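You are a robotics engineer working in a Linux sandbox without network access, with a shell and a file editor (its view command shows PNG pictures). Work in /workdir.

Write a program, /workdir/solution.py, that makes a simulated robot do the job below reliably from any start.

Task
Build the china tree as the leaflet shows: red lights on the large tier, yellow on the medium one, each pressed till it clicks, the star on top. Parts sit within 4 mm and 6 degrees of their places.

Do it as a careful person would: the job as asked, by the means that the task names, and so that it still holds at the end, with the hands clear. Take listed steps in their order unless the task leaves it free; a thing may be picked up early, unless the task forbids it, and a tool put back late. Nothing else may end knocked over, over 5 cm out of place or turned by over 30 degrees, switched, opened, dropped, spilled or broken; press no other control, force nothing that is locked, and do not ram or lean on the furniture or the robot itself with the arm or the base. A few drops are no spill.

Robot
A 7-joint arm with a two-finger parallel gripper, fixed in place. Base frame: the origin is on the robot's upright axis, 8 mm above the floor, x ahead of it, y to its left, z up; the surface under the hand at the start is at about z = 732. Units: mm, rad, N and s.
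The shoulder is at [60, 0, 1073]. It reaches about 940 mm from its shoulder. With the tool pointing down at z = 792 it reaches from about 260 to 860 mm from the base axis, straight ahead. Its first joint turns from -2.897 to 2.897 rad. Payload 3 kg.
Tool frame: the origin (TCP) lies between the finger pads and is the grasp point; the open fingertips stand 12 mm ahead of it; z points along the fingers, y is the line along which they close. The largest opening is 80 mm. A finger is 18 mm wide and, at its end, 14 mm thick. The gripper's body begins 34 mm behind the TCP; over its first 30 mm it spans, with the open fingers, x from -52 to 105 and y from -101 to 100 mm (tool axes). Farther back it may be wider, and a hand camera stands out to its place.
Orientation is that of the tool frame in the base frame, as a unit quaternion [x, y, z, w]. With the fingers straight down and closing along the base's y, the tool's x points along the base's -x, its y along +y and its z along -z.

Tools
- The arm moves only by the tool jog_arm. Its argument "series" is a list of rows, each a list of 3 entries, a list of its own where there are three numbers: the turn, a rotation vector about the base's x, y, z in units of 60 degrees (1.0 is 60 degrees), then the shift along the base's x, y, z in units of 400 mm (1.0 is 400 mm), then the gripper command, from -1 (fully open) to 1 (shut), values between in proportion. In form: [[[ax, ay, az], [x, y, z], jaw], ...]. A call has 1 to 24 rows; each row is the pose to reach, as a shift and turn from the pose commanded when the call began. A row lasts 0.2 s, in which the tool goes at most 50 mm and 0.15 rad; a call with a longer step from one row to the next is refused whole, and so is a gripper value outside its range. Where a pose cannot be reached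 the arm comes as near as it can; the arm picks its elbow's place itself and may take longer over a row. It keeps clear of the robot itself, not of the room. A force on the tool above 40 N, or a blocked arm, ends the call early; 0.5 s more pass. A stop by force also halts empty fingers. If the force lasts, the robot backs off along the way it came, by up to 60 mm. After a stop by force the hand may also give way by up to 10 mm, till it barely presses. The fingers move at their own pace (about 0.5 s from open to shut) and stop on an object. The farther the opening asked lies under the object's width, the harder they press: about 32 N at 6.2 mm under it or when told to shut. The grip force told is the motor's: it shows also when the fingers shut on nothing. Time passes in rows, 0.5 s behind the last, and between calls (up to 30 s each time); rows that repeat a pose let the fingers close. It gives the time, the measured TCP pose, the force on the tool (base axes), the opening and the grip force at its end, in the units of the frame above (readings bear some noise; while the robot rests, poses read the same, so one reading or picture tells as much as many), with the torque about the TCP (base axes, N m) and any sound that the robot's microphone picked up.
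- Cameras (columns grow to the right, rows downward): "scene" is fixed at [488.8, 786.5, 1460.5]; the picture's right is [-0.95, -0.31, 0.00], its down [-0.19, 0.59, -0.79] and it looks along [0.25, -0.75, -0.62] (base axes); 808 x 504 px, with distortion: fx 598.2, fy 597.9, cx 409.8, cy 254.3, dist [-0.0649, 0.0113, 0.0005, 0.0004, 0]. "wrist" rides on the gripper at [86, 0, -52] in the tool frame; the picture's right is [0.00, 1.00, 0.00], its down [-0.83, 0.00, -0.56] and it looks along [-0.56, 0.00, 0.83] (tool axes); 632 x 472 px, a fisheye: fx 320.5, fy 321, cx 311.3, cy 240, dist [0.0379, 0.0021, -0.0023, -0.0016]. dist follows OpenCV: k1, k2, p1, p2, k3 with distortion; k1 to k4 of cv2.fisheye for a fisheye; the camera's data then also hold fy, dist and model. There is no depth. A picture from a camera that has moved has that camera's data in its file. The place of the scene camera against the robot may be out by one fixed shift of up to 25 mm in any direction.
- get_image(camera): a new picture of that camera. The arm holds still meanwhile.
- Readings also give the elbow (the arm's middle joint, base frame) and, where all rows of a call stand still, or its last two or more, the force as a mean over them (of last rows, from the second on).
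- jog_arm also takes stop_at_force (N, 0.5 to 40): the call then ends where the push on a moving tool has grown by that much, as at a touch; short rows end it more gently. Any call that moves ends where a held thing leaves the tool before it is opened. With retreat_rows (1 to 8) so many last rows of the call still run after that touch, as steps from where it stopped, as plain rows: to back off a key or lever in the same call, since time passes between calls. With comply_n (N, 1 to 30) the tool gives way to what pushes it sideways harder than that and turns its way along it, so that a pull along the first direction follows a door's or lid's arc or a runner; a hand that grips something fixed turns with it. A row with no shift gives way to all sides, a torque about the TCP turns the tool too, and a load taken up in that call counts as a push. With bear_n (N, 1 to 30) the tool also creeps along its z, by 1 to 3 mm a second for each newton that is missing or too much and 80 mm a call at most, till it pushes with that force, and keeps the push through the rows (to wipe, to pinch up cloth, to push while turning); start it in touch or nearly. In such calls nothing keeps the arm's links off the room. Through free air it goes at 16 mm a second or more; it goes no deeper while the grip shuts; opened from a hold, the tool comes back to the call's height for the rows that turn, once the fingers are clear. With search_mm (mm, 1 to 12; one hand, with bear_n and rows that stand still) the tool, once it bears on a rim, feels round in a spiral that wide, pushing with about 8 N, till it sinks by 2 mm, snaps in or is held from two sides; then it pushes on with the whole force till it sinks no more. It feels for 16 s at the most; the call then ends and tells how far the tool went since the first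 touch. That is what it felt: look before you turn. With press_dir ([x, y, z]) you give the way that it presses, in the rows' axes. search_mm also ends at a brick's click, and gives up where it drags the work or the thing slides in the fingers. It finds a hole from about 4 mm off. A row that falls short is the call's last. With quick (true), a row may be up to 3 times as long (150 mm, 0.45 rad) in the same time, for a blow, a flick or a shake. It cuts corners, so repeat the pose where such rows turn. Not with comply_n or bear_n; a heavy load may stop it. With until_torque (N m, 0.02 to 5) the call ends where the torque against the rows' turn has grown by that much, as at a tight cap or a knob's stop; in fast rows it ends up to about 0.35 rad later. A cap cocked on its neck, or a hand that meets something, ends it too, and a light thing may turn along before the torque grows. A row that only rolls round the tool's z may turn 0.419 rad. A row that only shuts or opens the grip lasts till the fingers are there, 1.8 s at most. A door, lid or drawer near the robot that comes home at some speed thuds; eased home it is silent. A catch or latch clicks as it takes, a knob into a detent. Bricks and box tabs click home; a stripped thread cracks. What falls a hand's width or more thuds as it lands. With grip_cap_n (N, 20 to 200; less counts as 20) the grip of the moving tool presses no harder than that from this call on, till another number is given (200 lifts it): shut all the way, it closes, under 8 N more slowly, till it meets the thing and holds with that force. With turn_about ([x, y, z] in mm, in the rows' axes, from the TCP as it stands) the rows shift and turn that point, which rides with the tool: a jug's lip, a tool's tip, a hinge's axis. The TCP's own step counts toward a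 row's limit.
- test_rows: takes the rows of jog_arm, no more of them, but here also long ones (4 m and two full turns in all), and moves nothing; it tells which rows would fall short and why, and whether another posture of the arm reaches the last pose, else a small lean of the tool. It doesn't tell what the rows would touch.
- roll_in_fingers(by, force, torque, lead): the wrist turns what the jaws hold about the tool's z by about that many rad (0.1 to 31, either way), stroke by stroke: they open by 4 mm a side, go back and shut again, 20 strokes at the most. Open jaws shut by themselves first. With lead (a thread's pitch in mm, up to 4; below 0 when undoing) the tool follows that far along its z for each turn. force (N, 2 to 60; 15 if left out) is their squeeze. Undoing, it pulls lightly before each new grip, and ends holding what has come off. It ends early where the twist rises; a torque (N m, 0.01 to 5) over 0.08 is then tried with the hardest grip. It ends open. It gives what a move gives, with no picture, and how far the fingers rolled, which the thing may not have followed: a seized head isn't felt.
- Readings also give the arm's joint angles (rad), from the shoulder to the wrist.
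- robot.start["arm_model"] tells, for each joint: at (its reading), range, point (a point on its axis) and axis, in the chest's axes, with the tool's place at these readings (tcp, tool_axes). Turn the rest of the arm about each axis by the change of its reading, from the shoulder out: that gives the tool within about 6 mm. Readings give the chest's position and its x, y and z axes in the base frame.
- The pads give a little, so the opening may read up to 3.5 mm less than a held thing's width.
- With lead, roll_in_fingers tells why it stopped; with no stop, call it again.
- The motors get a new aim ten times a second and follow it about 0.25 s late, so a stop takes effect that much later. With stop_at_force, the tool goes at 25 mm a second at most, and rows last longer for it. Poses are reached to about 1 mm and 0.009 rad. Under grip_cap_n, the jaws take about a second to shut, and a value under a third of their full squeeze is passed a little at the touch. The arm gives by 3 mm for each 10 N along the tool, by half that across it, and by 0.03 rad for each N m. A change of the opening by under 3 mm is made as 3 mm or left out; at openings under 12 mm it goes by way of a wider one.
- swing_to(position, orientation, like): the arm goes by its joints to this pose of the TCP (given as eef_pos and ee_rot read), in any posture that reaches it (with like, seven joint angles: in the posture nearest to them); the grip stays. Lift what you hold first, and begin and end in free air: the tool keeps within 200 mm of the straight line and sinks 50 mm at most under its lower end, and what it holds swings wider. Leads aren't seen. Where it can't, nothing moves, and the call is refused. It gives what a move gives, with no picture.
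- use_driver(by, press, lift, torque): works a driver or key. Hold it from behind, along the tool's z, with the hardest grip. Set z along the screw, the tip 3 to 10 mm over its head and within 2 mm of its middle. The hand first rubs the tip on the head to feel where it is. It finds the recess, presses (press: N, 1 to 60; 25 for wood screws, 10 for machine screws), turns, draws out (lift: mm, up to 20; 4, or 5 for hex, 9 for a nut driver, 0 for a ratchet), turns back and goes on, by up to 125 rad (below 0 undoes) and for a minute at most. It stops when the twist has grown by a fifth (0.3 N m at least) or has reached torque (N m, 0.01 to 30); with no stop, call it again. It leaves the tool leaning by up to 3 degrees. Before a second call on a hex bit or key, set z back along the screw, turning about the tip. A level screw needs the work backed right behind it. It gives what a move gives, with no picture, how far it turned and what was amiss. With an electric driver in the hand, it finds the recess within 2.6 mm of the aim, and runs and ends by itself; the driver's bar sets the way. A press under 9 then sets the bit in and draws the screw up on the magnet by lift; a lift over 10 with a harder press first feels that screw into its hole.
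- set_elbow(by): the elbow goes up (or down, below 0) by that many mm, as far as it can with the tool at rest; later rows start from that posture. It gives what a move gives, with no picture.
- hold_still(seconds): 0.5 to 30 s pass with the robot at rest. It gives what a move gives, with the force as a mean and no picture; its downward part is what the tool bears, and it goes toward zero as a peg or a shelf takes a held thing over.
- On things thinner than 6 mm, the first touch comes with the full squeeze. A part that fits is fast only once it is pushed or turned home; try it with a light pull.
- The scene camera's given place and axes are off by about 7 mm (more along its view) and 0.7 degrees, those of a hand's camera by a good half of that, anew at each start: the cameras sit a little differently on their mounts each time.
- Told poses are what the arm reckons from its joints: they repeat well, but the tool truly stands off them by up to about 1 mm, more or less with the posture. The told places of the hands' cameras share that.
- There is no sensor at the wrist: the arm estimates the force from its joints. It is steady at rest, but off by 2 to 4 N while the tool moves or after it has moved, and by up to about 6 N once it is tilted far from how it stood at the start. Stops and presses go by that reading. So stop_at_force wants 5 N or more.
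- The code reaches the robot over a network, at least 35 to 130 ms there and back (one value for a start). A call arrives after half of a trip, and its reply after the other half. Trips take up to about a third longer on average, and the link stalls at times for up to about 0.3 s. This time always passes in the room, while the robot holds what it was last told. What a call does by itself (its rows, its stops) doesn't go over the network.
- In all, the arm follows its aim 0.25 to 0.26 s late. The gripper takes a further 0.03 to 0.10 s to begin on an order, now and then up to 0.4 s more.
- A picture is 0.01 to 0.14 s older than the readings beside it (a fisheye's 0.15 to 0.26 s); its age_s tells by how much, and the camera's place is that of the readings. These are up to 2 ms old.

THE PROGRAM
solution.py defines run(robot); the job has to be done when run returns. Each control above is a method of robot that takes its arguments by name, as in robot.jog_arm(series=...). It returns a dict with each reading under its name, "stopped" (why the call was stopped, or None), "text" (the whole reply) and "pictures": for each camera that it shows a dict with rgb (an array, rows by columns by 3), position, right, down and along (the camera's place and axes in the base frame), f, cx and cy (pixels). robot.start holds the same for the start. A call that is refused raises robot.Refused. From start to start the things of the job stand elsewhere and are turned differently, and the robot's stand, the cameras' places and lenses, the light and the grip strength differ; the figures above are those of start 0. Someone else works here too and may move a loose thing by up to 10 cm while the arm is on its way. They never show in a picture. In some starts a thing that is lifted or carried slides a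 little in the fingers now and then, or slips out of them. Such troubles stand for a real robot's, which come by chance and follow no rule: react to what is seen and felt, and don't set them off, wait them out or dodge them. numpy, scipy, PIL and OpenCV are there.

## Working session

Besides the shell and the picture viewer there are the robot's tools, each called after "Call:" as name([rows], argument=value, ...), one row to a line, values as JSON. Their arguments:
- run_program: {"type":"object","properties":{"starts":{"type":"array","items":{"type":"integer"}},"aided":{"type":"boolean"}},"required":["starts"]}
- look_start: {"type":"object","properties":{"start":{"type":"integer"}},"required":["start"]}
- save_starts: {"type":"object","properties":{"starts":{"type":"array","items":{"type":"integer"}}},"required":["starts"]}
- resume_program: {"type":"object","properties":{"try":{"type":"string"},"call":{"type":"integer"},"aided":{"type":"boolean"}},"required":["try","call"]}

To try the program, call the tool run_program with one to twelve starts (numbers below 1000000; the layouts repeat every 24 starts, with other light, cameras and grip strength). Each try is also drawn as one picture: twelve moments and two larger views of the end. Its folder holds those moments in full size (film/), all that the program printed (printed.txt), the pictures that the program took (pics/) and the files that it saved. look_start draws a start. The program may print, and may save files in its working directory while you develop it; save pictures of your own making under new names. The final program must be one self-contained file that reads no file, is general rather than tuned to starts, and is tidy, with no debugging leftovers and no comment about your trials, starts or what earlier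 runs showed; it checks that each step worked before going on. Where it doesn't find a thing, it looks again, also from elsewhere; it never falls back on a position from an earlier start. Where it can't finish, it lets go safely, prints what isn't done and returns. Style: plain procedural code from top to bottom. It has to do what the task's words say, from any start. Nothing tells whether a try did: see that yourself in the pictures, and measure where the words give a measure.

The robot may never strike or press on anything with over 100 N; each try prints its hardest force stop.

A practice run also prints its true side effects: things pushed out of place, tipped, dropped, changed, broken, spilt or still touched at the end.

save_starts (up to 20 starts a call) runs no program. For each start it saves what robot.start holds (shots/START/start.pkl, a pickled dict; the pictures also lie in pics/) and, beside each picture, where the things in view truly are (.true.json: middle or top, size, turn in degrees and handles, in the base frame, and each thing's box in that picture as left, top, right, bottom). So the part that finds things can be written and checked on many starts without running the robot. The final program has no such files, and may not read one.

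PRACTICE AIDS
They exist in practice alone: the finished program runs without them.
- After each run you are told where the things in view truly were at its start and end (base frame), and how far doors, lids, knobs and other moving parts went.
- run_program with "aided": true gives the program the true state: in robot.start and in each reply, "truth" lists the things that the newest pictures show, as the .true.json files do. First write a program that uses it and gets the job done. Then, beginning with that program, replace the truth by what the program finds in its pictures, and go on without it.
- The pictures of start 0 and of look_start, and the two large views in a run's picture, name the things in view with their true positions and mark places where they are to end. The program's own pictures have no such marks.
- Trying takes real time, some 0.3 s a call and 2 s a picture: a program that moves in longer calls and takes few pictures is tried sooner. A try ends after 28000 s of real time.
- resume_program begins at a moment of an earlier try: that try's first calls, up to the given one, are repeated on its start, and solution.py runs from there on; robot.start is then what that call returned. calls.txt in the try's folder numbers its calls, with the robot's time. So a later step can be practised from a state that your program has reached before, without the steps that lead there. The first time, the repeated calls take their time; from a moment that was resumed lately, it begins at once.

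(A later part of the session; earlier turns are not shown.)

View /workdir/v/lay.png

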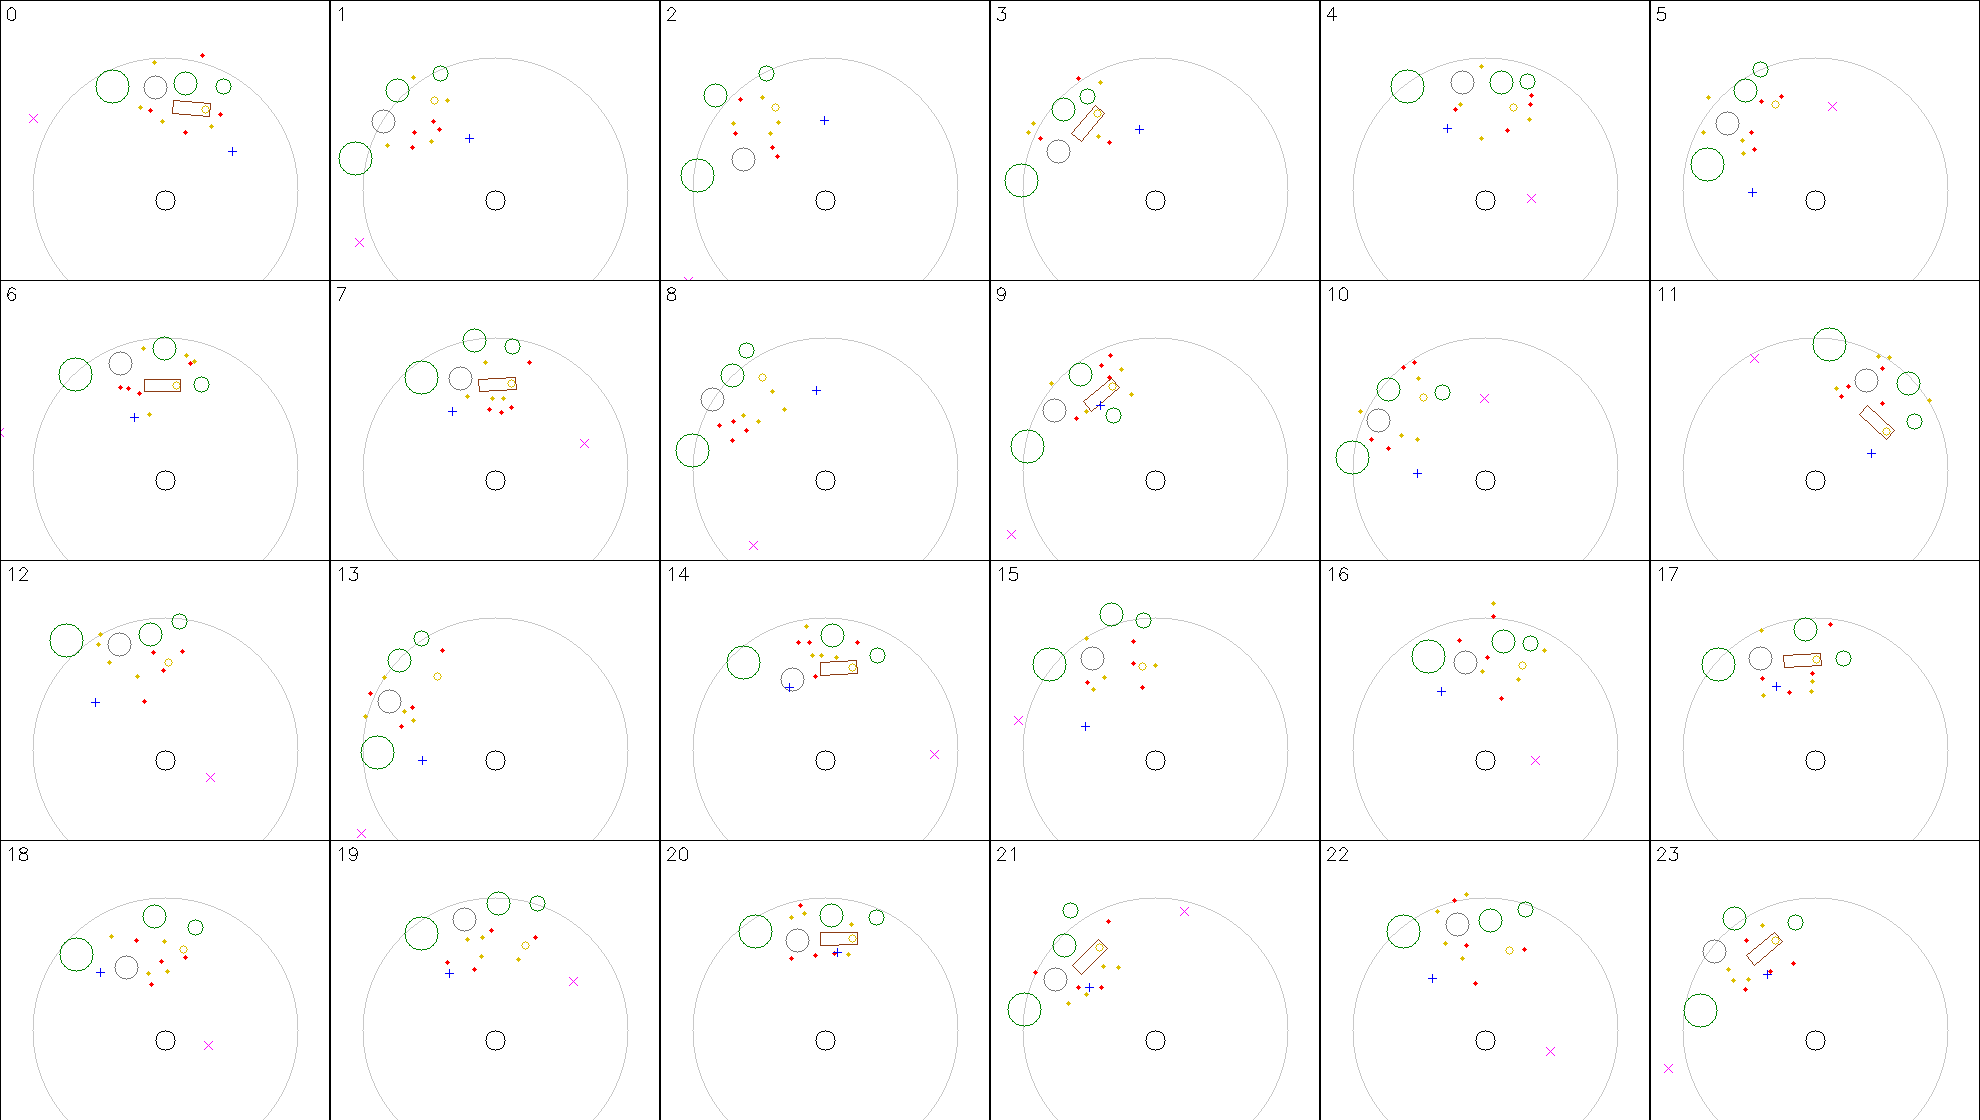

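View /workdir/v/g1.png

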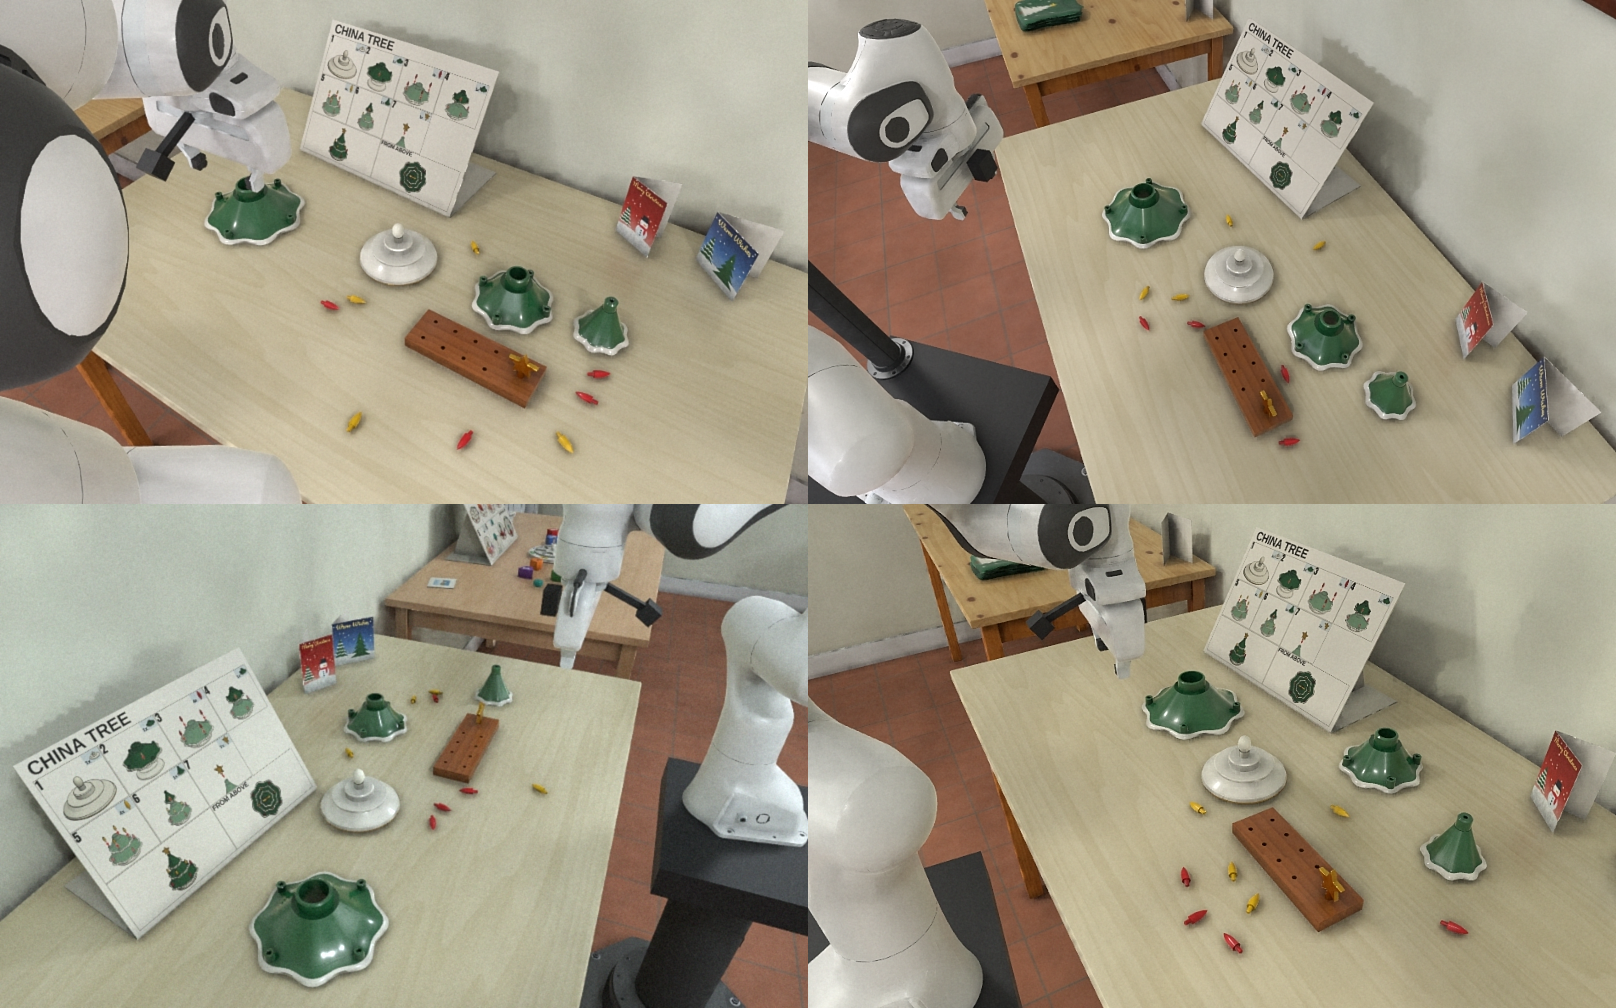

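View /workdir/v/g2.png

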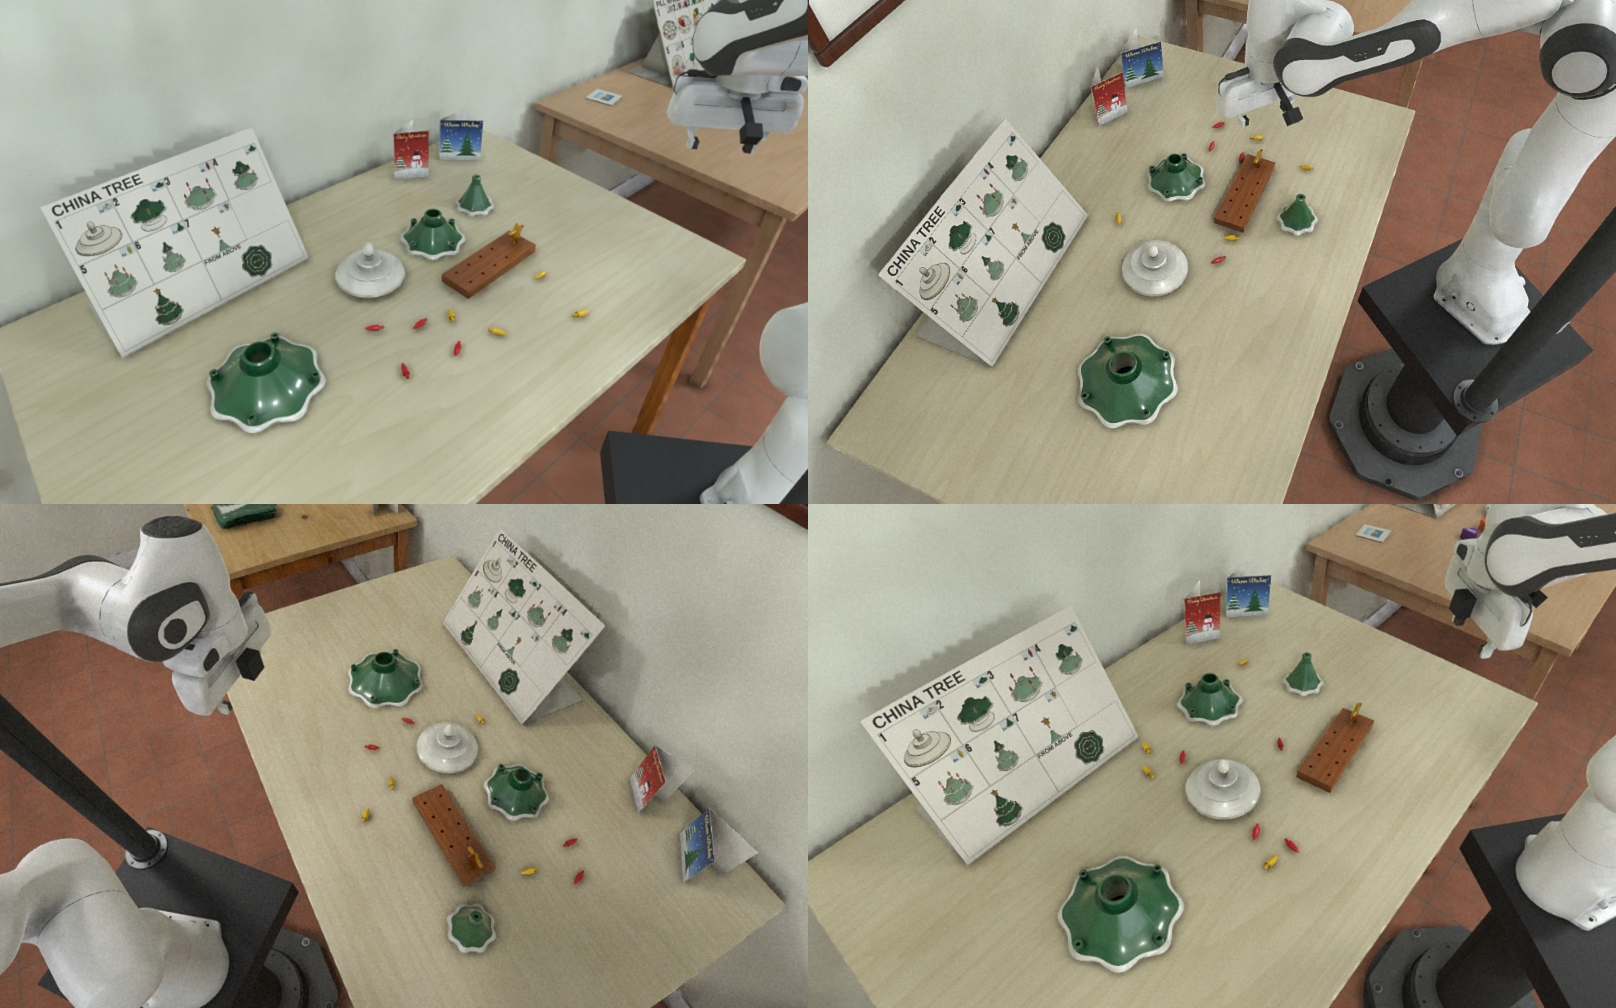

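View /workdir/v/g3.png

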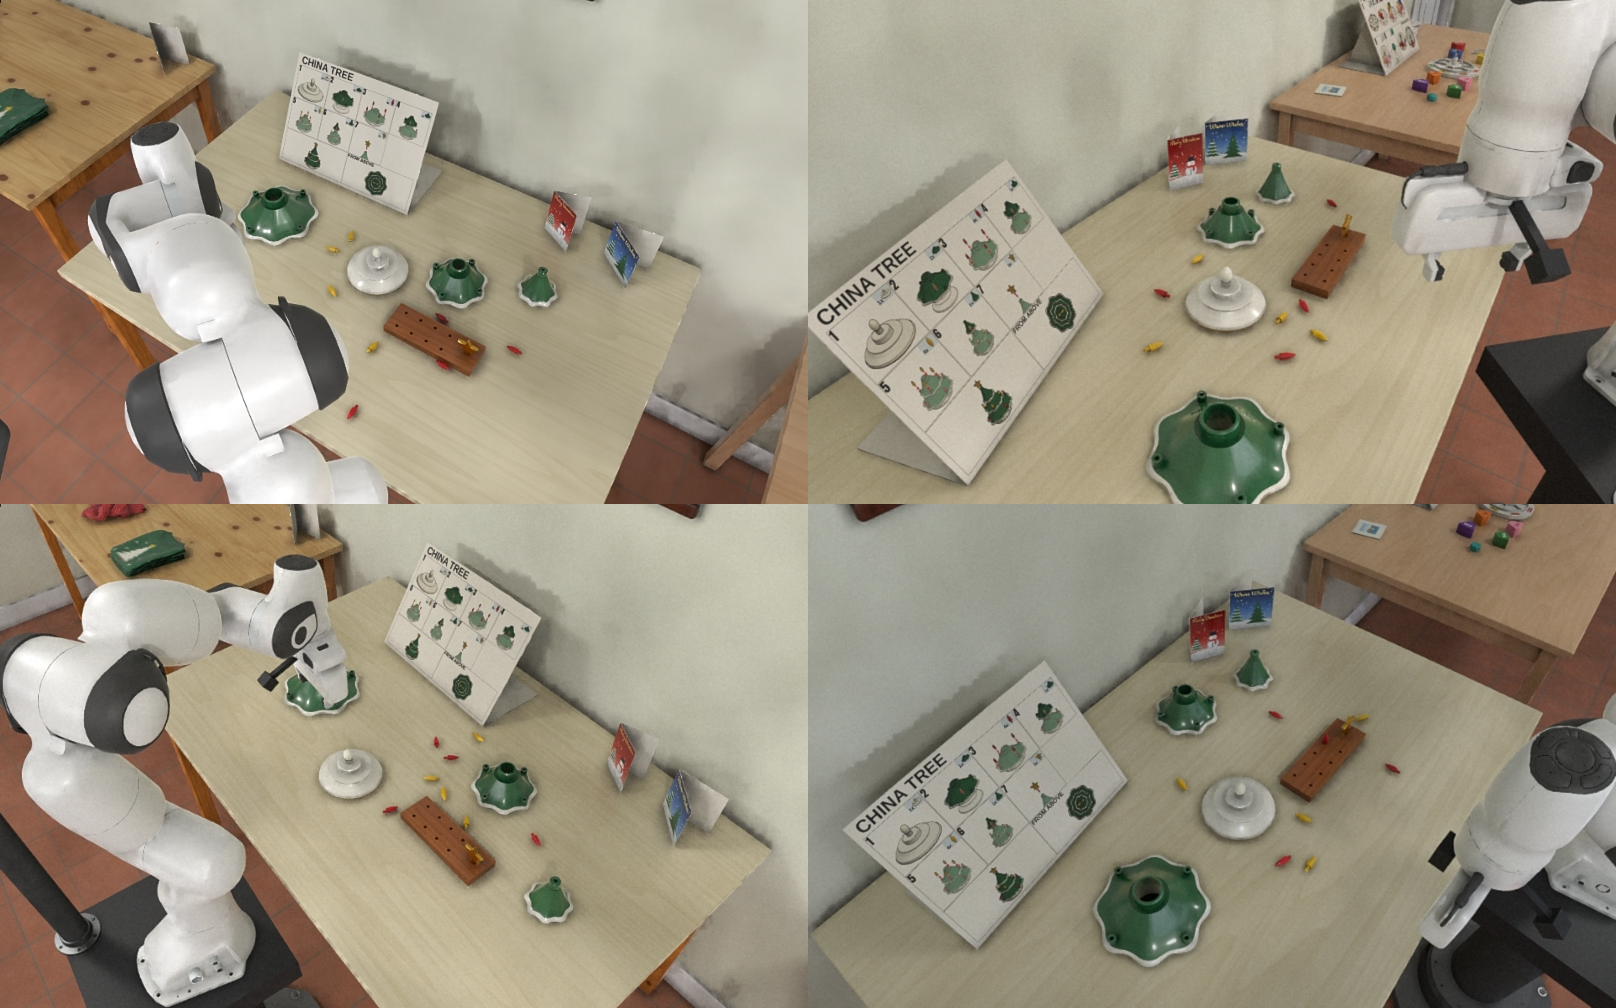

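Call:
look_start(start=15)

```text
clock: 0.0
eef_pos: [202.2, 417.1, 1028.8]
ee_rot: [0.0, 1.0, 0.0, 0.0]
wrist_force: [0.0, 0.0, 0.0]
ft_torque: [0.0, 0.0, 0.0]
gripper_width: 80.0
gripper_force: 0.2
joint angles: [1.236, -0.269, 0.007, 2.482, 0.002, 0.929, 1.241]
elbow: [58.2, -4.1, 1400.0]
chest position: [0.0, -0.0, 1073.1]
chest axes: [[1.0, 0.0, 0.0], [0.0, 1.0, 0.0], [0.0, 0.0, 1.0]]
pictures: runs/003_start15/pics/000_scene.png, runs/003_start15/pics/000_wrist.png
```

View /workdir/runs/003_start15/pics/000_scene.png

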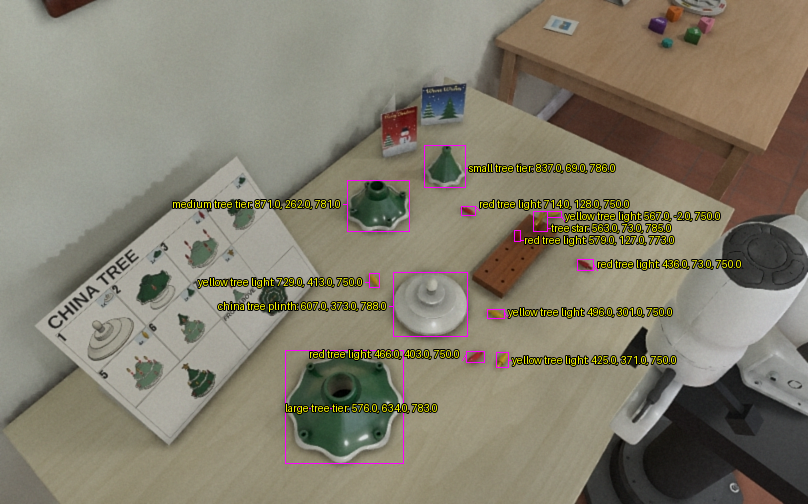

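```bash
cd /workdir; cat > t1.py <<'E'
import pickle, numpy as np, cv2, json
for i in range(24):
    d=pickle.load(open(f'shots/{i}/start.pkl','rb'))
    print(i,d['joint angles'],d['ee_rot'],np.round(d['pictures']['scene']['position']), d['pictures']['wrist']['cx'],d['pictures']['wrist']['dist'][0])
    if i in(15,):
        print(d['arm_model'])
        for t in json.load(open(f'shots/{i}/pics/000_scene.true.json'))['things']: print(t)
E
python3 t1.py
```

```text
0 [-1.018, -0.169, -0.037, 2.423, -0.007, 0.888, -1.049] [0.001, 1.0, 0.0, 0.0] [ 489.  786. 1460.] 311.3 0.0379
1 [0.459, -0.642, 0.009, 2.676, 0.005, 1.11, 0.463] [0.0, 1.0, 0.0, 0.0] [-255.  814. 1631.] 311.3 0.0379
2 [-0.002, -0.386, 0.002, 2.503, 0.0, 1.025, 0.0] [0.0, 1.0, 0.0, 0.0] [-486.  816. 1386.] 311.3 0.0379
3 [0.239, -0.422, 0.016, 2.737, 0.009, 0.827, 0.246] [0.0, 1.0, 0.0, 0.001] [-739.  930. 1716.] 311.3 0.0379
4 [0.538, -0.368, 0.01, 2.41, 0.003, 1.1, 0.545] [-0.001, 1.0, 0.0, 0.0] [   9. -278. 1515.] 311.3 0.0379
5 [1.175, -0.569, 0.415, 2.616, 0.25, 1.066, 1.412] [0.001, 1.0, 0.0, 0.001] [ 560. -103. 1634.] 311.3 0.0379
6 [0.487, -0.604, 0.042, 2.574, 0.026, 1.171, 0.511] [0.0, 1.0, 0.0, 0.001] [ 288.  996. 1450.] 311.3 0.0379
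7 [0.611, -0.232, 0.017, 2.539, 0.005, 0.838, 0.623] [0.0, 1.0, -0.001, -0.001] [ 221. -537. 1400.] 311.3 0.0379
8 [0.096, -0.206, 0.01, 2.306, 0.002, 1.042, 0.105] [0.0, 1.0, 0.0, 0.0] [-394.  428. 1530.] 311.3 0.0379
9 [0.688, -0.12, 0.012, 2.213, 0.002, 1.049, 0.7] [0.0, 1.0, 0.0, 0.0] [-329.  862. 1941.] 311.3 0.0379
10 [1.129, -0.487, 0.445, 2.482, 0.225, 1.115, 1.426] [0.0, 1.0, 0.0, 0.0] [ 491.    2. 1650.] 311.3 0.0379
11 [-1.278, -0.56, -0.012, 2.719, -0.009, 0.981, -1.285] [0.0, 1.0, 0.0, 0.0] [ 730.  365. 1587.] 311.3 0.0379
12 [0.949, -0.141, 0.016, 2.192, 0.003, 1.089, 0.965] [0.0, 1.0, 0.001, 0.0] [-108. -273. 1966.] 311.3 0.0379
13 [0.857, -0.475, 0.792, 2.409, 0.374, 1.108, 1.417] [0.001, 1.0, 0.0, 0.0] [-443.  803. 1436.] 311.3 0.0379
14 [0.483, -0.307, 0.024, 2.494, 0.009, 0.953, 0.499] [-0.001, 1.0, 0.0, 0.001] [  31. -656. 1874.] 311.3 0.0379
15 [1.236, -0.269, 0.007, 2.482, 0.002, 0.929, 1.241] [0.0, 1.0, 0.0, 0.0] [ 237.  822. 1651.] 311.3 0.0379
{'at': [1.23657, -0.26878, 0.00611, 2.48116, 0.00209, 0.92869, 1.24075], 'range': [[-2.86234, 2.86234], [-1.72788, 1.72788], [-2.86234, 2.86234], [0.10472, 3.03687], [-2.86234, 2.86234], [-0.57596, 3.12414], [-3.64774, 2.07694]], 'point': [[60.0, 0.0, 0.0], [60.0, 0.0, 0.0], [32.5, -79.2, 304.7], [58.1, -3.9, 326.6], [173.5, 333.9, 162.8], [173.5, 333.9, 162.8], [202.0, 417.2, 55.8]], 'axis': [[0.0, 0.0, 1.0], [-0.9447, 0.3281, 0.0], [-0.0871, -0.2508, 0.9641], [-0.9466, 0.3225, -0.0016], [0.2592, 0.7579, -0.5986], [-0.9462, 0.3236, 0.0], [0.0001, 0.0004, -1.0]], 'slides': [False, False, False, False, False, False, False], 'tcp': [202.0, 417.2, -44.2], 'tool_axes': [[-1.0, -0.0004, -0.0001], [-0.0004, 1.0, 0.0003], [0.0001, 0.0004, -1.0]]}
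{'name': 'china tree plinth', 'centre': [607.0, 373.0, 788.0], 'size': [148.0, 148.0, 87.0], 'yaw': -84.0, 'tilt': 0, 'foot_top_z': [744.0, 832.0], 'box': [393, 272, 467, 336]}
{'name': 'large tree tier', 'centre': [576.0, 634.0, 783.0], 'size': [210.0, 210.0, 78.0], 'yaw': -135.0, 'tilt': 0, 'foot_top_z': [744.0, 822.0], 'box': [285, 350, 403, 463]}
{'name': 'medium tree tier', 'centre': [871.0, 262.0, 781.0], 'size': [150.0, 150.0, 74.0], 'yaw': 159.0, 'tilt': 0, 'foot_top_z': [744.0, 818.0], 'box': [347, 180, 409, 231]}
{'name': 'small tree tier', 'centre': [837.0, 69.0, 786.0], 'size': [98.0, 98.0, 84.0], 'yaw': -53.0, 'tilt': 0, 'foot_top_z': [744.0, 828.0], 'box': [424, 145, 465, 187]}
{'name': 'tree star', 'centre': [563.0, 73.0, 785.0], 'size': [49.0, 12.0, 67.0], 'yaw': -86.0, 'tilt': 0, 'foot_top_z': [751.0, 818.0], 'box': [533, 211, 547, 231]}
{'name': 'red tree light', 'centre': [436.0, 73.0, 750.0], 'size': [12.0, 12.0, 37.0], 'yaw': 3.0, 'tilt': 90, 'foot_top_z': [744.0, 757.0], 'box': [577, 259, 593, 270]}
{'name': 'red tree light', 'centre': [579.0, 127.0, 773.0], 'size': [12.0, 12.0, 37.0], 'yaw': -101.0, 'tilt': 0, 'foot_top_z': [754.0, 791.0], 'box': [514, 230, 520, 241]}
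{'name': 'red tree light', 'centre': [466.0, 403.0, 750.0], 'size': [12.0, 12.0, 37.0], 'yaw': 76.0, 'tilt': 90, 'foot_top_z': [744.0, 757.0], 'box': [466, 351, 484, 362]}
{'name': 'red tree light', 'centre': [714.0, 128.0, 750.0], 'size': [12.0, 12.0, 37.0], 'yaw': -170.0, 'tilt': 90, 'foot_top_z': [744.0, 757.0], 'box': [461, 206, 475, 215]}
{'name': 'yellow tree light', 'centre': [729.0, 413.0, 750.0], 'size': [12.0, 12.0, 37.0], 'yaw': 167.0, 'tilt': 90, 'foot_top_z': [744.0, 757.0], 'box': [369, 273, 379, 287]}
{'name': 'yellow tree light', 'centre': [496.0, 301.0, 750.0], 'size': [12.0, 12.0, 37.0], 'yaw': -165.0, 'tilt': 90, 'foot_top_z': [744.0, 757.0], 'box': [487, 309, 504, 318]}
{'name': 'yellow tree light', 'centre': [425.0, 371.0, 750.0], 'size': [12.0, 12.0, 37.0], 'yaw': -82.0, 'tilt': 90, 'foot_top_z': [744.0, 757.0], 'box': [496, 352, 508, 367]}
{'name': 'yellow tree light', 'centre': [567.0, -2.0, 750.0], 'size': [12.0, 12.0, 37.0], 'yaw': 67.0, 'tilt': 90, 'foot_top_z': [744.0, 757.0], 'box': [547, 211, 561, 217]}
16 [0.628, -0.258, 0.01, 2.525, 0.003, 0.873, 0.635] [-0.001, 1.0, 0.0, 0.001] [  -4. -300. 1978.] 311.3 0.0379
17 [0.532, -0.311, 0.009, 2.384, 0.003, 1.068, 0.539] [0.0, 1.0, 0.0, 0.0] [-548. 1208. 1966.] 311.3 0.0379
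18 [0.827, -0.051, 0.012, 2.222, 0.002, 0.969, 0.84] [0.001, 1.0, 0.0, 0.0] [ -33. -262. 1486.] 311.3 0.0379
19 [0.644, -0.335, 0.035, 2.421, 0.014, 1.052, 0.67] [0.0, 1.0, 0.001, 0.001] [ 354. -468. 1567.] 311.3 0.0379
20 [0.195, -0.178, -0.346, 2.384, -0.075, 0.927, -0.101] [0.0, 1.0, 0.0, 0.0] [  55. 1124. 1673.] 311.3 0.0379
21 [1.091, -0.244, -0.089, 2.306, -0.024, 1.08, 1.016] [0.0, 1.0, 0.0, 0.0] [ 773. -176. 1500.] 311.3 0.0379
22 [0.792, -0.276, 0.009, 2.47, 0.003, 0.949, 0.799] [0.0, 1.0, 0.0, 0.0] [ -72. -394. 1922.] 311.3 0.0379
23 [0.71, -0.342, 0.0, 2.396, -0.002, 1.087, 0.712] [0.001, 1.0, -0.001, 0.0] [-173.  876. 1644.] 311.3 0.0379
```

```bash
cd /workdir; mkdir -p dev; cat > dev/base.py <<'E'
import numpy as np, cv2, pickle, time
from scipy.spatial.transform import Rotation as Rot
np.set_printoptions(precision=2,suppress=True,linewidth=160)
def unit(v): v=np.asarray(v,float); return v/np.linalg.norm(v,axis=-1,keepdims=True)
def camR(c): return np.array([c['right'],c['down'],c['along']],float)
def project(c,P):
    X=(np.asarray(P,float)-c['position'])@camR(c).T
    d=c['dist']
    if c['model']=='fisheye':
        r=np.hypot(X[...,0],X[...,1])+1e-12; t=np.arctan2(r,X[...,2]); t2=t*t
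        s=t*(1+t2*(d[0]+t2*(d[1]+t2*(d[2]+t2*d[3]))))/r
        x,y=X[...,0]*s,X[...,1]*s
    else:
        x,y=X[...,0]/X[...,2],X[...,1]/X[...,2]; r2=x*x+y*y
        k=1+r2*(d[0]+r2*(d[1]+r2*d[4]))
        x,y=x*k+2*d[2]*x*y+d[3]*(r2+2*x*x),y*k+d[2]*(r2+2*y*y)+2*d[3]*x*y
    return np.stack([c['f']*x+c['cx'],c['fy']*y+c['cy']],-1)
def rays(c,uv):
    uv=np.asarray(uv,float); x=(uv[...,0]-c['cx'])/c['f']; y=(uv[...,1]-c['cy'])/c['fy']; d=c['dist']
    if c['model']=='fisheye':
        r=np.hypot(x,y)+1e-12; t=r.copy()
        for _ in range(12):
            t2=t*t; t=r/(1+t2*(d[0]+t2*(d[1]+t2*(d[2]+t2*d[3]))))
        X=np.stack([x/r*np.sin(t),y/r*np.sin(t),np.cos(t)],-1)
    else:
        a,b=x.copy(),y.copy()
        for _ in range(12):
            r2=a*a+b*b;k=1+r2*(d[0]+r2*(d[1]+r2*d[4]))
            a,b=(x-2*d[2]*a*b-d[3]*(r2+2*a*a))/k,(y-d[2]*(r2+2*b*b)-2*d[3]*a*b)/k
        X=unit(np.stack([a,b,np.ones_like(a)],-1))
    return X@camR(c)
def onplane(c,uv,z):
    r=rays(c,uv); return c['position']+r*((z-c['position'][2])/r[...,2])[...,None]
CAM=np.array([86,0,-52.]); CAM_R=np.array([[0,1,0],[-.8269,0,-.5624],[-.5624,0,.8269]])
def lookpose(target,dist,az,el,off=0):
    """camera at dist from target, looking along azimuth az, el below the horizon"""
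    el=el+off
    a0=np.array([np.cos(az)*np.cos(el-off),np.sin(az)*np.cos(el-off),-np.sin(el-off)])
    a=np.array([np.cos(az)*np.cos(el),np.sin(az)*np.cos(el),-np.sin(el)]); r=np.array([-np.sin(az),np.cos(az),0]); d=np.cross(a,r)
    R=np.array([r,d,a]).T@CAM_R
    R=Rot.from_matrix(R).as_matrix()
    return np.asarray(target,float)-a0*dist-R@CAM,R
def toolR(az,tilt=0):
    return Rot.from_euler('z',az).as_matrix()@Rot.from_euler('y',np.pi-tilt).as_matrix()
S={}
def upd(r): S['r']=r; S['p']=np.array(r['eef_pos']); S['R']=Rot.from_quat(r['ee_rot']).as_matrix(); return r
def move(robot,p,R=None,jaw=None,step=45,**kw):
    if jaw is not None: S['jaw']=jaw
    R=S['R'] if R is None else R
    while True:
        d=np.asarray(p,float)-S['p']; w=Rot.from_matrix(R@S['R'].T).as_rotvec()
        n=max(1,int(np.ceil(max(np.linalg.norm(d)/step,np.linalg.norm(w)/.14))))
        rows=[[list(w*k/n/np.radians(60)),list(d*k/n/400),S['jaw']] for k in range(1,min(n,24)+1)]
        r=upd(robot.jog_arm(series=rows,**kw))
        if r['stopped']: print('stopped',r['stopped'])
        if n<=24 or r['stopped']: return r
def jaw(mm): return float(1-mm/40)
PICS=[]
def snap(robot,tag,cam='wrist'):
    r=robot.get_image(camera=cam); c=dict(r['pictures'][cam]); c['tag']=tag; c['p']=S['p'];c['R']=S['R'];c['truth']=r.get('truth');c['w']=S['r']['gripper_width'];c['q']=S['r']['joint angles']
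    PICS.append(c); return r
def dump(): pickle.dump(PICS,open('pics.pkl','wb'))
E
python3 -c "
exec(open('dev/base.py').read())
c=pickle.load(open('shots/0/start.pkl','rb'))['pictures']['scene']
print(onplane(c,[[180,490],[321,290],[71,446],[330,194],[362,184],[401,152],[691,179],[403,124],[686,500]],732))
print(onplane(c,[[16,324],[224,151]],940))
print(onplane(c,[[277,312]],765))
"
cat dev/base.py > solution.py; cat >> solution.py <<'E'
def run(robot):
    upd(robot.start); S['jaw']=-1
    T={}
    for t in robot.start['truth']: T.setdefault(t['name'],[]).append(t)
    print(robot.start['truth'][0], robot.start.keys())
    t0=time.time()
    r=move(robot,[450,0,1050],toolR(0)); print(r['text'],r.keys(),list(r['pictures']),time.time()-t0)
    r=snap(robot,'open'); print(r['text'],r.keys(),time.time()-t0)
    r=move(robot,S['p'],jaw=jaw(12)); print(r['text']); snap(robot,'w12')
    r=move(robot,S['p'],jaw=1); print(r['text']); snap(robot,'shut')
    move(robot,S['p'],jaw=-1)
    rad=np.radians
    def look(tag,tg,d,az,el,off=0):
        p,R=lookpose(tg,d,rad(az),rad(el),rad(off))
        move(robot,[S['p'][0],S['p'][1],max(S['p'][2],930)])
        move(robot,[p[0],p[1],max(p[2],930)],R)
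        r=move(robot,p,R); print(tag,p,S['p']-p,Rot.from_matrix(R@S['R'].T).as_rotvec()*1000,r['joint angles'],r['wrist_force'],r['clock'])
        snap(robot,tag)
    c=np.array(T['china tree plinth'][0]['centre'])
    look('leaf',[905,190,765],170,15,45,-15)
    for n in ['china tree plinth','large tree tier','medium tree tier','small tree tier']:
        c=np.array(T[n][0]['centre']); a=np.degrees(np.arctan2(c[1],c[0]))
        look(n,c,200,a,88,-15)
        look(n,c,200,a+70,50,-15)
        look(n,c,200,a-70,50,-15)
        look(n,c,220,a,35,-5)
    c=np.array(T['tree star'][0]['centre'])
    look('star',c,170,0,35,-10)
    look('star',c,170,-60,50,-10)
    look('block',T['drilled teak block'][0]['centre'],200,0,85,-15)
    c=np.array(T['red tree light'][2]['centre'])
    look('light',c,130,-60,80,-10)
    look('light',c,110,-60,40,-5)
    look('light',c,110,25,40,-5)
    snap(robot,'scene','scene')
    move(robot,S['p']+[0,0,200])
    dump(); print(time.time()-t0)
E
```

```text
[[ 909.44  485.05  732.  ]
 [ 898.87   60.53  732.  ]
 [1098.46  479.48  732.  ]
 [1017.53 -243.25  732.  ]
 [ 964.7  -305.62  732.  ]
 [ 928.53 -478.75  732.  ]
 [ 231.9  -575.39  732.  ]
 [ 974.66 -630.35  732.  ]
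 [ 270.15  290.9   732.  ]]
[[1120.73  448.47  940.  ]
 [1110.97  -22.84  940.  ]]
[[927.21 167.4  765.  ]]
```

```bash
cd /workdir; sed -i "s/c,110,-60,40,-5/c,150,-60,40,-15/; s/c,110,25,40,-5/c,150,25,40,-15/; s/\[905,190,765\],170/[915,180,775],180/" solution.py
```

```text
(no output)
```

Call:
run_program(starts=[0], aided=true)

```text
start 0: the program ran to its end; ended at 117 s after 101 calls; force stops 0; side effects: none; picture: runs/004_start0/film.png
truly, at the start (base frame, mm): china tree plinth middle [677.0, 57.0, 776.0], turned -90.0 degrees; large tree tier middle [680.0, 318.0, 771.0], turned 12.0 degrees; medium tree tier middle [701.0, -122.0, 769.0], turned -89.0 degrees; small tree tier middle [680.0, -352.0, 774.0], turned -41.0 degrees; tree star middle [542.0, -241.0, 773.0], turned -95.0 degrees; red tree light middle [512.0, -334.0, 738.0], turned 40.0 degrees; red tree light middle [868.0, -222.0, 738.0], turned 155.0 degrees; red tree light middle [406.0, -123.0, 738.0], turned -153.0 degrees; red tree light middle [537.0, 87.0, 738.0], turned 133.0 degrees; yellow tree light middle [824.0, 62.0, 738.0], turned -166.0 degrees; yellow tree light middle [472.0, 16.0, 738.0], turned -60.0 degrees; yellow tree light middle [558.0, 146.0, 738.0], turned -128.0 degrees; yellow tree light middle [443.0, -277.0, 738.0], turned 172.0 degrees; drilled teak block middle [549.0, -159.0, 742.0], turned -95.0 degrees
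truly, at the end (base frame, mm): china tree plinth middle [677.0, 57.0, 776.0], turned -90.0 degrees; large tree tier middle [680.0, 318.0, 771.0], turned 12.0 degrees; medium tree tier middle [701.0, -122.0, 769.0], turned -89.0 degrees; small tree tier middle [680.0, -352.0, 774.0], turned -41.0 degrees; tree star middle [542.0, -241.0, 773.0], turned -95.0 degrees; red tree light middle [512.0, -334.0, 738.0], turned 40.0 degrees; red tree light middle [868.0, -222.0, 738.0], turned 155.0 degrees; red tree light middle [406.0, -123.0, 738.0], turned -153.0 degrees; red tree light middle [537.0, 87.0, 738.0], turned 133.0 degrees; yellow tree light middle [824.0, 62.0, 738.0], turned -166.0 degrees; yellow tree light middle [472.0, 16.0, 738.0], turned -60.0 degrees; yellow tree light middle [558.0, 146.0, 738.0], turned -128.0 degrees; yellow tree light middle [443.0, -277.0, 738.0], turned 172.0 degrees; drilled teak block middle [549.0, -159.0, 742.0], turned -95.0 degrees
 1.733, -0.429, 0.789, -1.068] [-1.1, 0.7, 1.8] 37.9
large tree tier [658.97 338.98 906.1 ] [0.33 0.22 0.3 ] [-3.51 -4.6  -2.39] [0.513, 0.588, 0.077, 1.689, -0.529, 0.862, 1.707] [-0.9, 1.6, 1.4] 43.7
large tree tier [607.39 284.04 887.76] [ 1.01 -0.24 -0.46] [-3.96 -6.58 -0.25] [0.157, 0.405, 0.244, 2.225, -0.642, 0.094, 0.553] [-1.5, -0.6, 1.0] 47.9
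medium tree tier [ 759.88 -132.25  893.75] [ 0.42 -0.85  1.65] [ 1.91  2.12 -0.38] [-0.328, 0.955, 0.248, 1.028, -0.199, 1.478, 0.07] [0.6, -0.5, 0.9] 52.2
medium tree tier [ 686.21 -147.76  904.1 ] [-0.21 -0.04 -0.7 ] [-0.87 -5.53  1.09] [-0.972, 0.6, 0.731, 1.92, -0.051, 0.689, -1.356] [-0.1, 0.1, 0.9] 56.5
medium tree tier [695.78 -92.76 904.1 ] [ 0.72 -0.24  0.5 ] [ 0.25 -1.77 -5.8 ] [0.148, 0.469, -0.253, 1.922, -0.368, 0.703, 1.592] [0.1, 0.4, 0.2] 62.3
medium tree tier [ 622.03 -108.26  885.76] [-0.63 -0.24  0.14] [ 6.04 -5.28  5.75] [-0.297, 0.297, 0.061, 2.417, -0.26, -0.019, 0.195] [-1.0, -0.1, 0.3] 66.4
small tree tier [ 733.08 -379.48  898.75] [-10.88  23.68  29.95] [ 14.97  64.7  -24.42] [-0.531, 1.171, 0.113, 0.538, -0.094, 1.674, -0.023] [-1.0, 0.4, 0.0] 70.7
small tree tier [ 658.15 -372.12  909.1 ] [-0.05 -0.18 -0.2 ] [-2.02 -3.17  0.88] [-1.052, 0.696, 0.517, 1.63, 0.045, 0.82, -1.424] [-1.4, 1.8, 1.7] 75.2
small tree tier [ 683.81 -322.54  909.1 ] [-0.21  0.14 -0.1 ] [ 3.41 -1.43 -1.79] [-0.035, 0.656, -0.447, 1.674, -0.126, 0.77, 1.398] [-1.0, 0.1, 0.5] 81.0
small tree tier [ 608.81 -315.15  890.76] [ 0.39 -0.15  0.24] [-5.72  1.97  1.47] [-0.614, 0.408, 0.089, 2.21, -0.019, 0.077, -0.042] [-1.1, 0.8, 1.0] 85.1
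star [ 503.24 -241.    869.84] [ 0.36  0.3  -0.44] [-3.86 -0.66 -1.06] [-1.543, 0.435, 1.115, 2.553, 0.909, -0.14, -1.491] [-0.6, 1.3, 0.8] 88.5
star [ 535.81 -230.28  876.57] [-0.21 -0.52 -0.77] [-4.85 -1.54  0.96] [-0.801, 0.239, 0.314, 2.407, -0.679, 0.342, 1.168] [-0.9, 0.3, 0.6] 93.0
block [ 602.16 -159.    869.71] [-0.16  0.4  -0.21] [ 3.23 -0.51 -6.45] [-0.738, 0.504, 0.504, 1.955, -0.361, 1.014, -0.03] [-0.6, 0.1, 1.0] 97.4
light [ 430.01 -164.58  794.49] [-0.31  0.98  0.11] [ 2.59 -3.44  1.31] [-0.902, 0.302, 0.419, 2.557, 0.012, 0.522, 0.552] [-1.5, 0.4, 0.4] 102.0
light [ 398.79 -110.52  833.75] [ 0.71 -0.28 -0.05] [ 0.71 -0.04 -0.05] [-1.541, -1.002, 1.976, 2.8, 1.866, 0.372, -0.199] [-1.5, -0.4, -0.3] 108.1
light [ 392.94 -129.09  833.75] [-0.14 -0.81  0.05] [ 2.03  6.9  -1.95] [-1.773, 0.171, 1.398, 2.786, 1.772, 0.23, -2.585] [-1.8, 0.4, 0.5] 113.9
65.11016654968262
```

```bash
cd /workdir; ls runs/004_start0 runs/004_start0/pics | head -20; head -c 3000 runs/004_start0/printed.txt; head -8 runs/004_start0/calls.txt | cut -c1-200
cat > dev/sheet.py <<'E'
import sys,pickle,cv2,numpy as np
P=pickle.load(open(sys.argv[1],'rb')); idx=eval(sys.argv[2]); nc=int(sys.argv[3]); sc=float(sys.argv[4]) if len(sys.argv)>4 else 1
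crop=eval(sys.argv[5]) if len(sys.argv)>5 else (0,0,632,472)
ims=[]
for i in idx:
    im=cv2.resize(P[i]['rgb'][:,:,::-1],(632,472))[crop[1]:crop[3],crop[0]:crop[2]]; im=cv2.resize(im,None,fx=sc,fy=sc,interpolation=cv2.INTER_CUBIC); cv2.putText(im,f"{i} {P[i].get('tag','')}",(4,14),0,.5,(255,255,0)); ims.append(im)
while len(ims)%nc: ims.append(ims[0]*0)
cv2.imwrite('v/s.png',np.vstack([np.hstack(ims[k:k+nc]) for k in range(0,len(ims),nc)]))
E
python3 dev/sheet.py runs/004_start0/pics.pkl "range(9)" 3; cp v/s.png v/s1.png; python3 dev/sheet.py runs/004_start0/pics.pkl "[11,12,15,19,20,22,23,24,25]" 3
```

```text
runs/004_start0:
calls.txt
film
film.png
pics
pics.pkl
printed.txt
solution.py

runs/004_start0/pics:
000_scene.json
000_scene.png
000_wrist.json
000_wrist.png
002_wrist.json
002_wrist.png
004_wrist.json
004_wrist.png
007_wrist.json
007_wrist.png
{'name': 'china tree plinth', 'centre': [677.0, 57.0, 776.0], 'size': [148.0, 148.0, 87.0], 'yaw': -90.0, 'tilt': 0, 'foot_top_z': [732.0, 820.0]} dict_keys(['stopped', 'text', 'clock', 'eef_pos', 'ee_rot', 'wrist_force', 'ft_torque', 'gripper_width', 'gripper_force', 'joint angles', 'elbow', 'chest position', 'chest axes', 'truth', 'pictures', 'arm_model'])
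clock: 2.7
eef_pos: [449.7, 0.0, 1050.3]
ee_rot: [0.001, 1.0, -0.001, 0.0]
wrist_force: [-1.5, 0.6, -0.4]
ft_torque: [-0.12, -0.22, 0.02]
gripper_width: 80.0
gripper_force: 0.1
joint angles: [-0.578, -0.539, 0.548, 2.587, 0.312, 1.051, -0.251]
elbow: [-2.0, 92.1, 1380.1]
joints allow a turn about the tool's z of: [2.967, -4.538]
chest position: [0.0, -0.1, 1073.1]
chest axes: [[1.0, 0.0001, 0.0], [-0.0001, 1.0, 0.0], [0.0, 0.0, 1.0]] dict_keys(['stopped', 'text', 'clock', 'eef_pos', 'ee_rot', 'wrist_force', 'ft_torque', 'gripper_width', 'gripper_force', 'joint angles', 'elbow', "joints allow a turn about the tool's z of", 'chest position', 'chest axes', 'truth', 'pictures']) [] 1.1937005519866943
taken dict_keys(['stopped', 'text', 'taken', 'truth', 'pictures']) 1.8833718299865723
clock: 4.4
eef_pos: [449.6, 0.0, 1050.2]
ee_rot: [0.001, 1.0, 0.0, 0.0]
wrist_force: [-1.5, 0.7, -0.4]
mean force: [-1.58, 0.71, -0.42]
ft_torque: [-0.13, -0.23, 0.0]
gripper_width: 12.2
gripper_force: 0.1
joint angles: [-0.576, -0.539, 0.546, 2.587, 0.314, 1.049, -0.253]
elbow: [-2.0, 90.9, 1379.9]
joints allow a turn about the tool's z of: [2.967, -4.538]
chest position: [0.0, -0.1, 1073.1]
chest axes: [[1.0, 0.0, 0.0], [0.0, 1.0, 0.0], [0.0, 0.0, 1.0]]
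clock: 5.4
eef_pos: [449.6, 0.0, 1050.2]
ee_rot: [0.001, 1.0, 0.0, 0.0]
wrist_force: [-1.6, 0.7, -0.5]
mean force: [-1.58, 0.68, -0.43]
ft_torque: [-0.14, -0.23, -0.01]
gripper_width: 0.0
gripper_force: 24.4
joint angles: [-0.576, -0.539, 0.546, 2.587, 0.314, 1.049, -0.253]
elbow: [-2.0, 90.9, 1379.9]
joints allow a turn about the tool's z of: [2.967, -4.538]
chest position: [0.0, -0.1, 1073.1]
chest axes: [[1.0, 0.0, 0.0], [0.0, 1.0, 0.0], [0.0, 0.0, 1.0]]
leaf [888.7  172.95 892.86] [ 0.2  -0.45  0.34] [ 4.76 -1.91 -0.47] [-0.099, 1.058, 0.476, 1.121, -0.574, 0.627, 0.195] [-1.3, -0.3, 0.4] 11.6
china tree plinth [736.56  62.01 900.75] [ 0.94 -0.31 -0.05] [-1.06  1.15 -2.85] [-0.251, 0.852, 0.504, 1.281, -0.358, 1.407, 0.185] [-0.8, 0.4, 0.0] 15.0
china tree plinth [669.22  28.33 911.1 ] [ 0.28 -0.43 -0.7 ] [2.66 0.65 4.74] [-0.984, 0.651, 1.011, 2.056, -0.305, 0.654, -1.162] [-0.4, -0.4, 0.3] 19.4
china tree plinth [664.53  83.96 911.1 ] [0.27 0.84 0.4 ] [-0.58  2.72 -2.28] [0.086, 0.374, 0.12, 2.025, -0.602, 0.749, 1.78] [-0.7, 0.2, 0.5] 25.2
china tree plinth [597.13  50.27 892.76] [ 0.17 -1.07  0.44] [ 2.32 -1.64  2.41] [-0.129, 0.223, 0.113, 2.498, -0.621, -0.03, 0.518] [-1.8, 0.6, 0.2] 29.2
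large tree tier [734.14 343.32 895.75] [ -7.54 -12.12  31.15] [-7.7  30.14 13.7 ] [0.342, 1.223, 0.429, 0.48, -0.379, 1.747, 0.113] [-0.4, -0.4, 0.4] 33.5
large tree tie1 2.7 s jog_arm
2 2.8 s get_image
3 4.4 s jog_arm
4 4.4 s get_image
5 5.4 s jog_arm
6 5.5 s get_image
7 6.9 s jog_arm
8 7.7 s jog_arm
```

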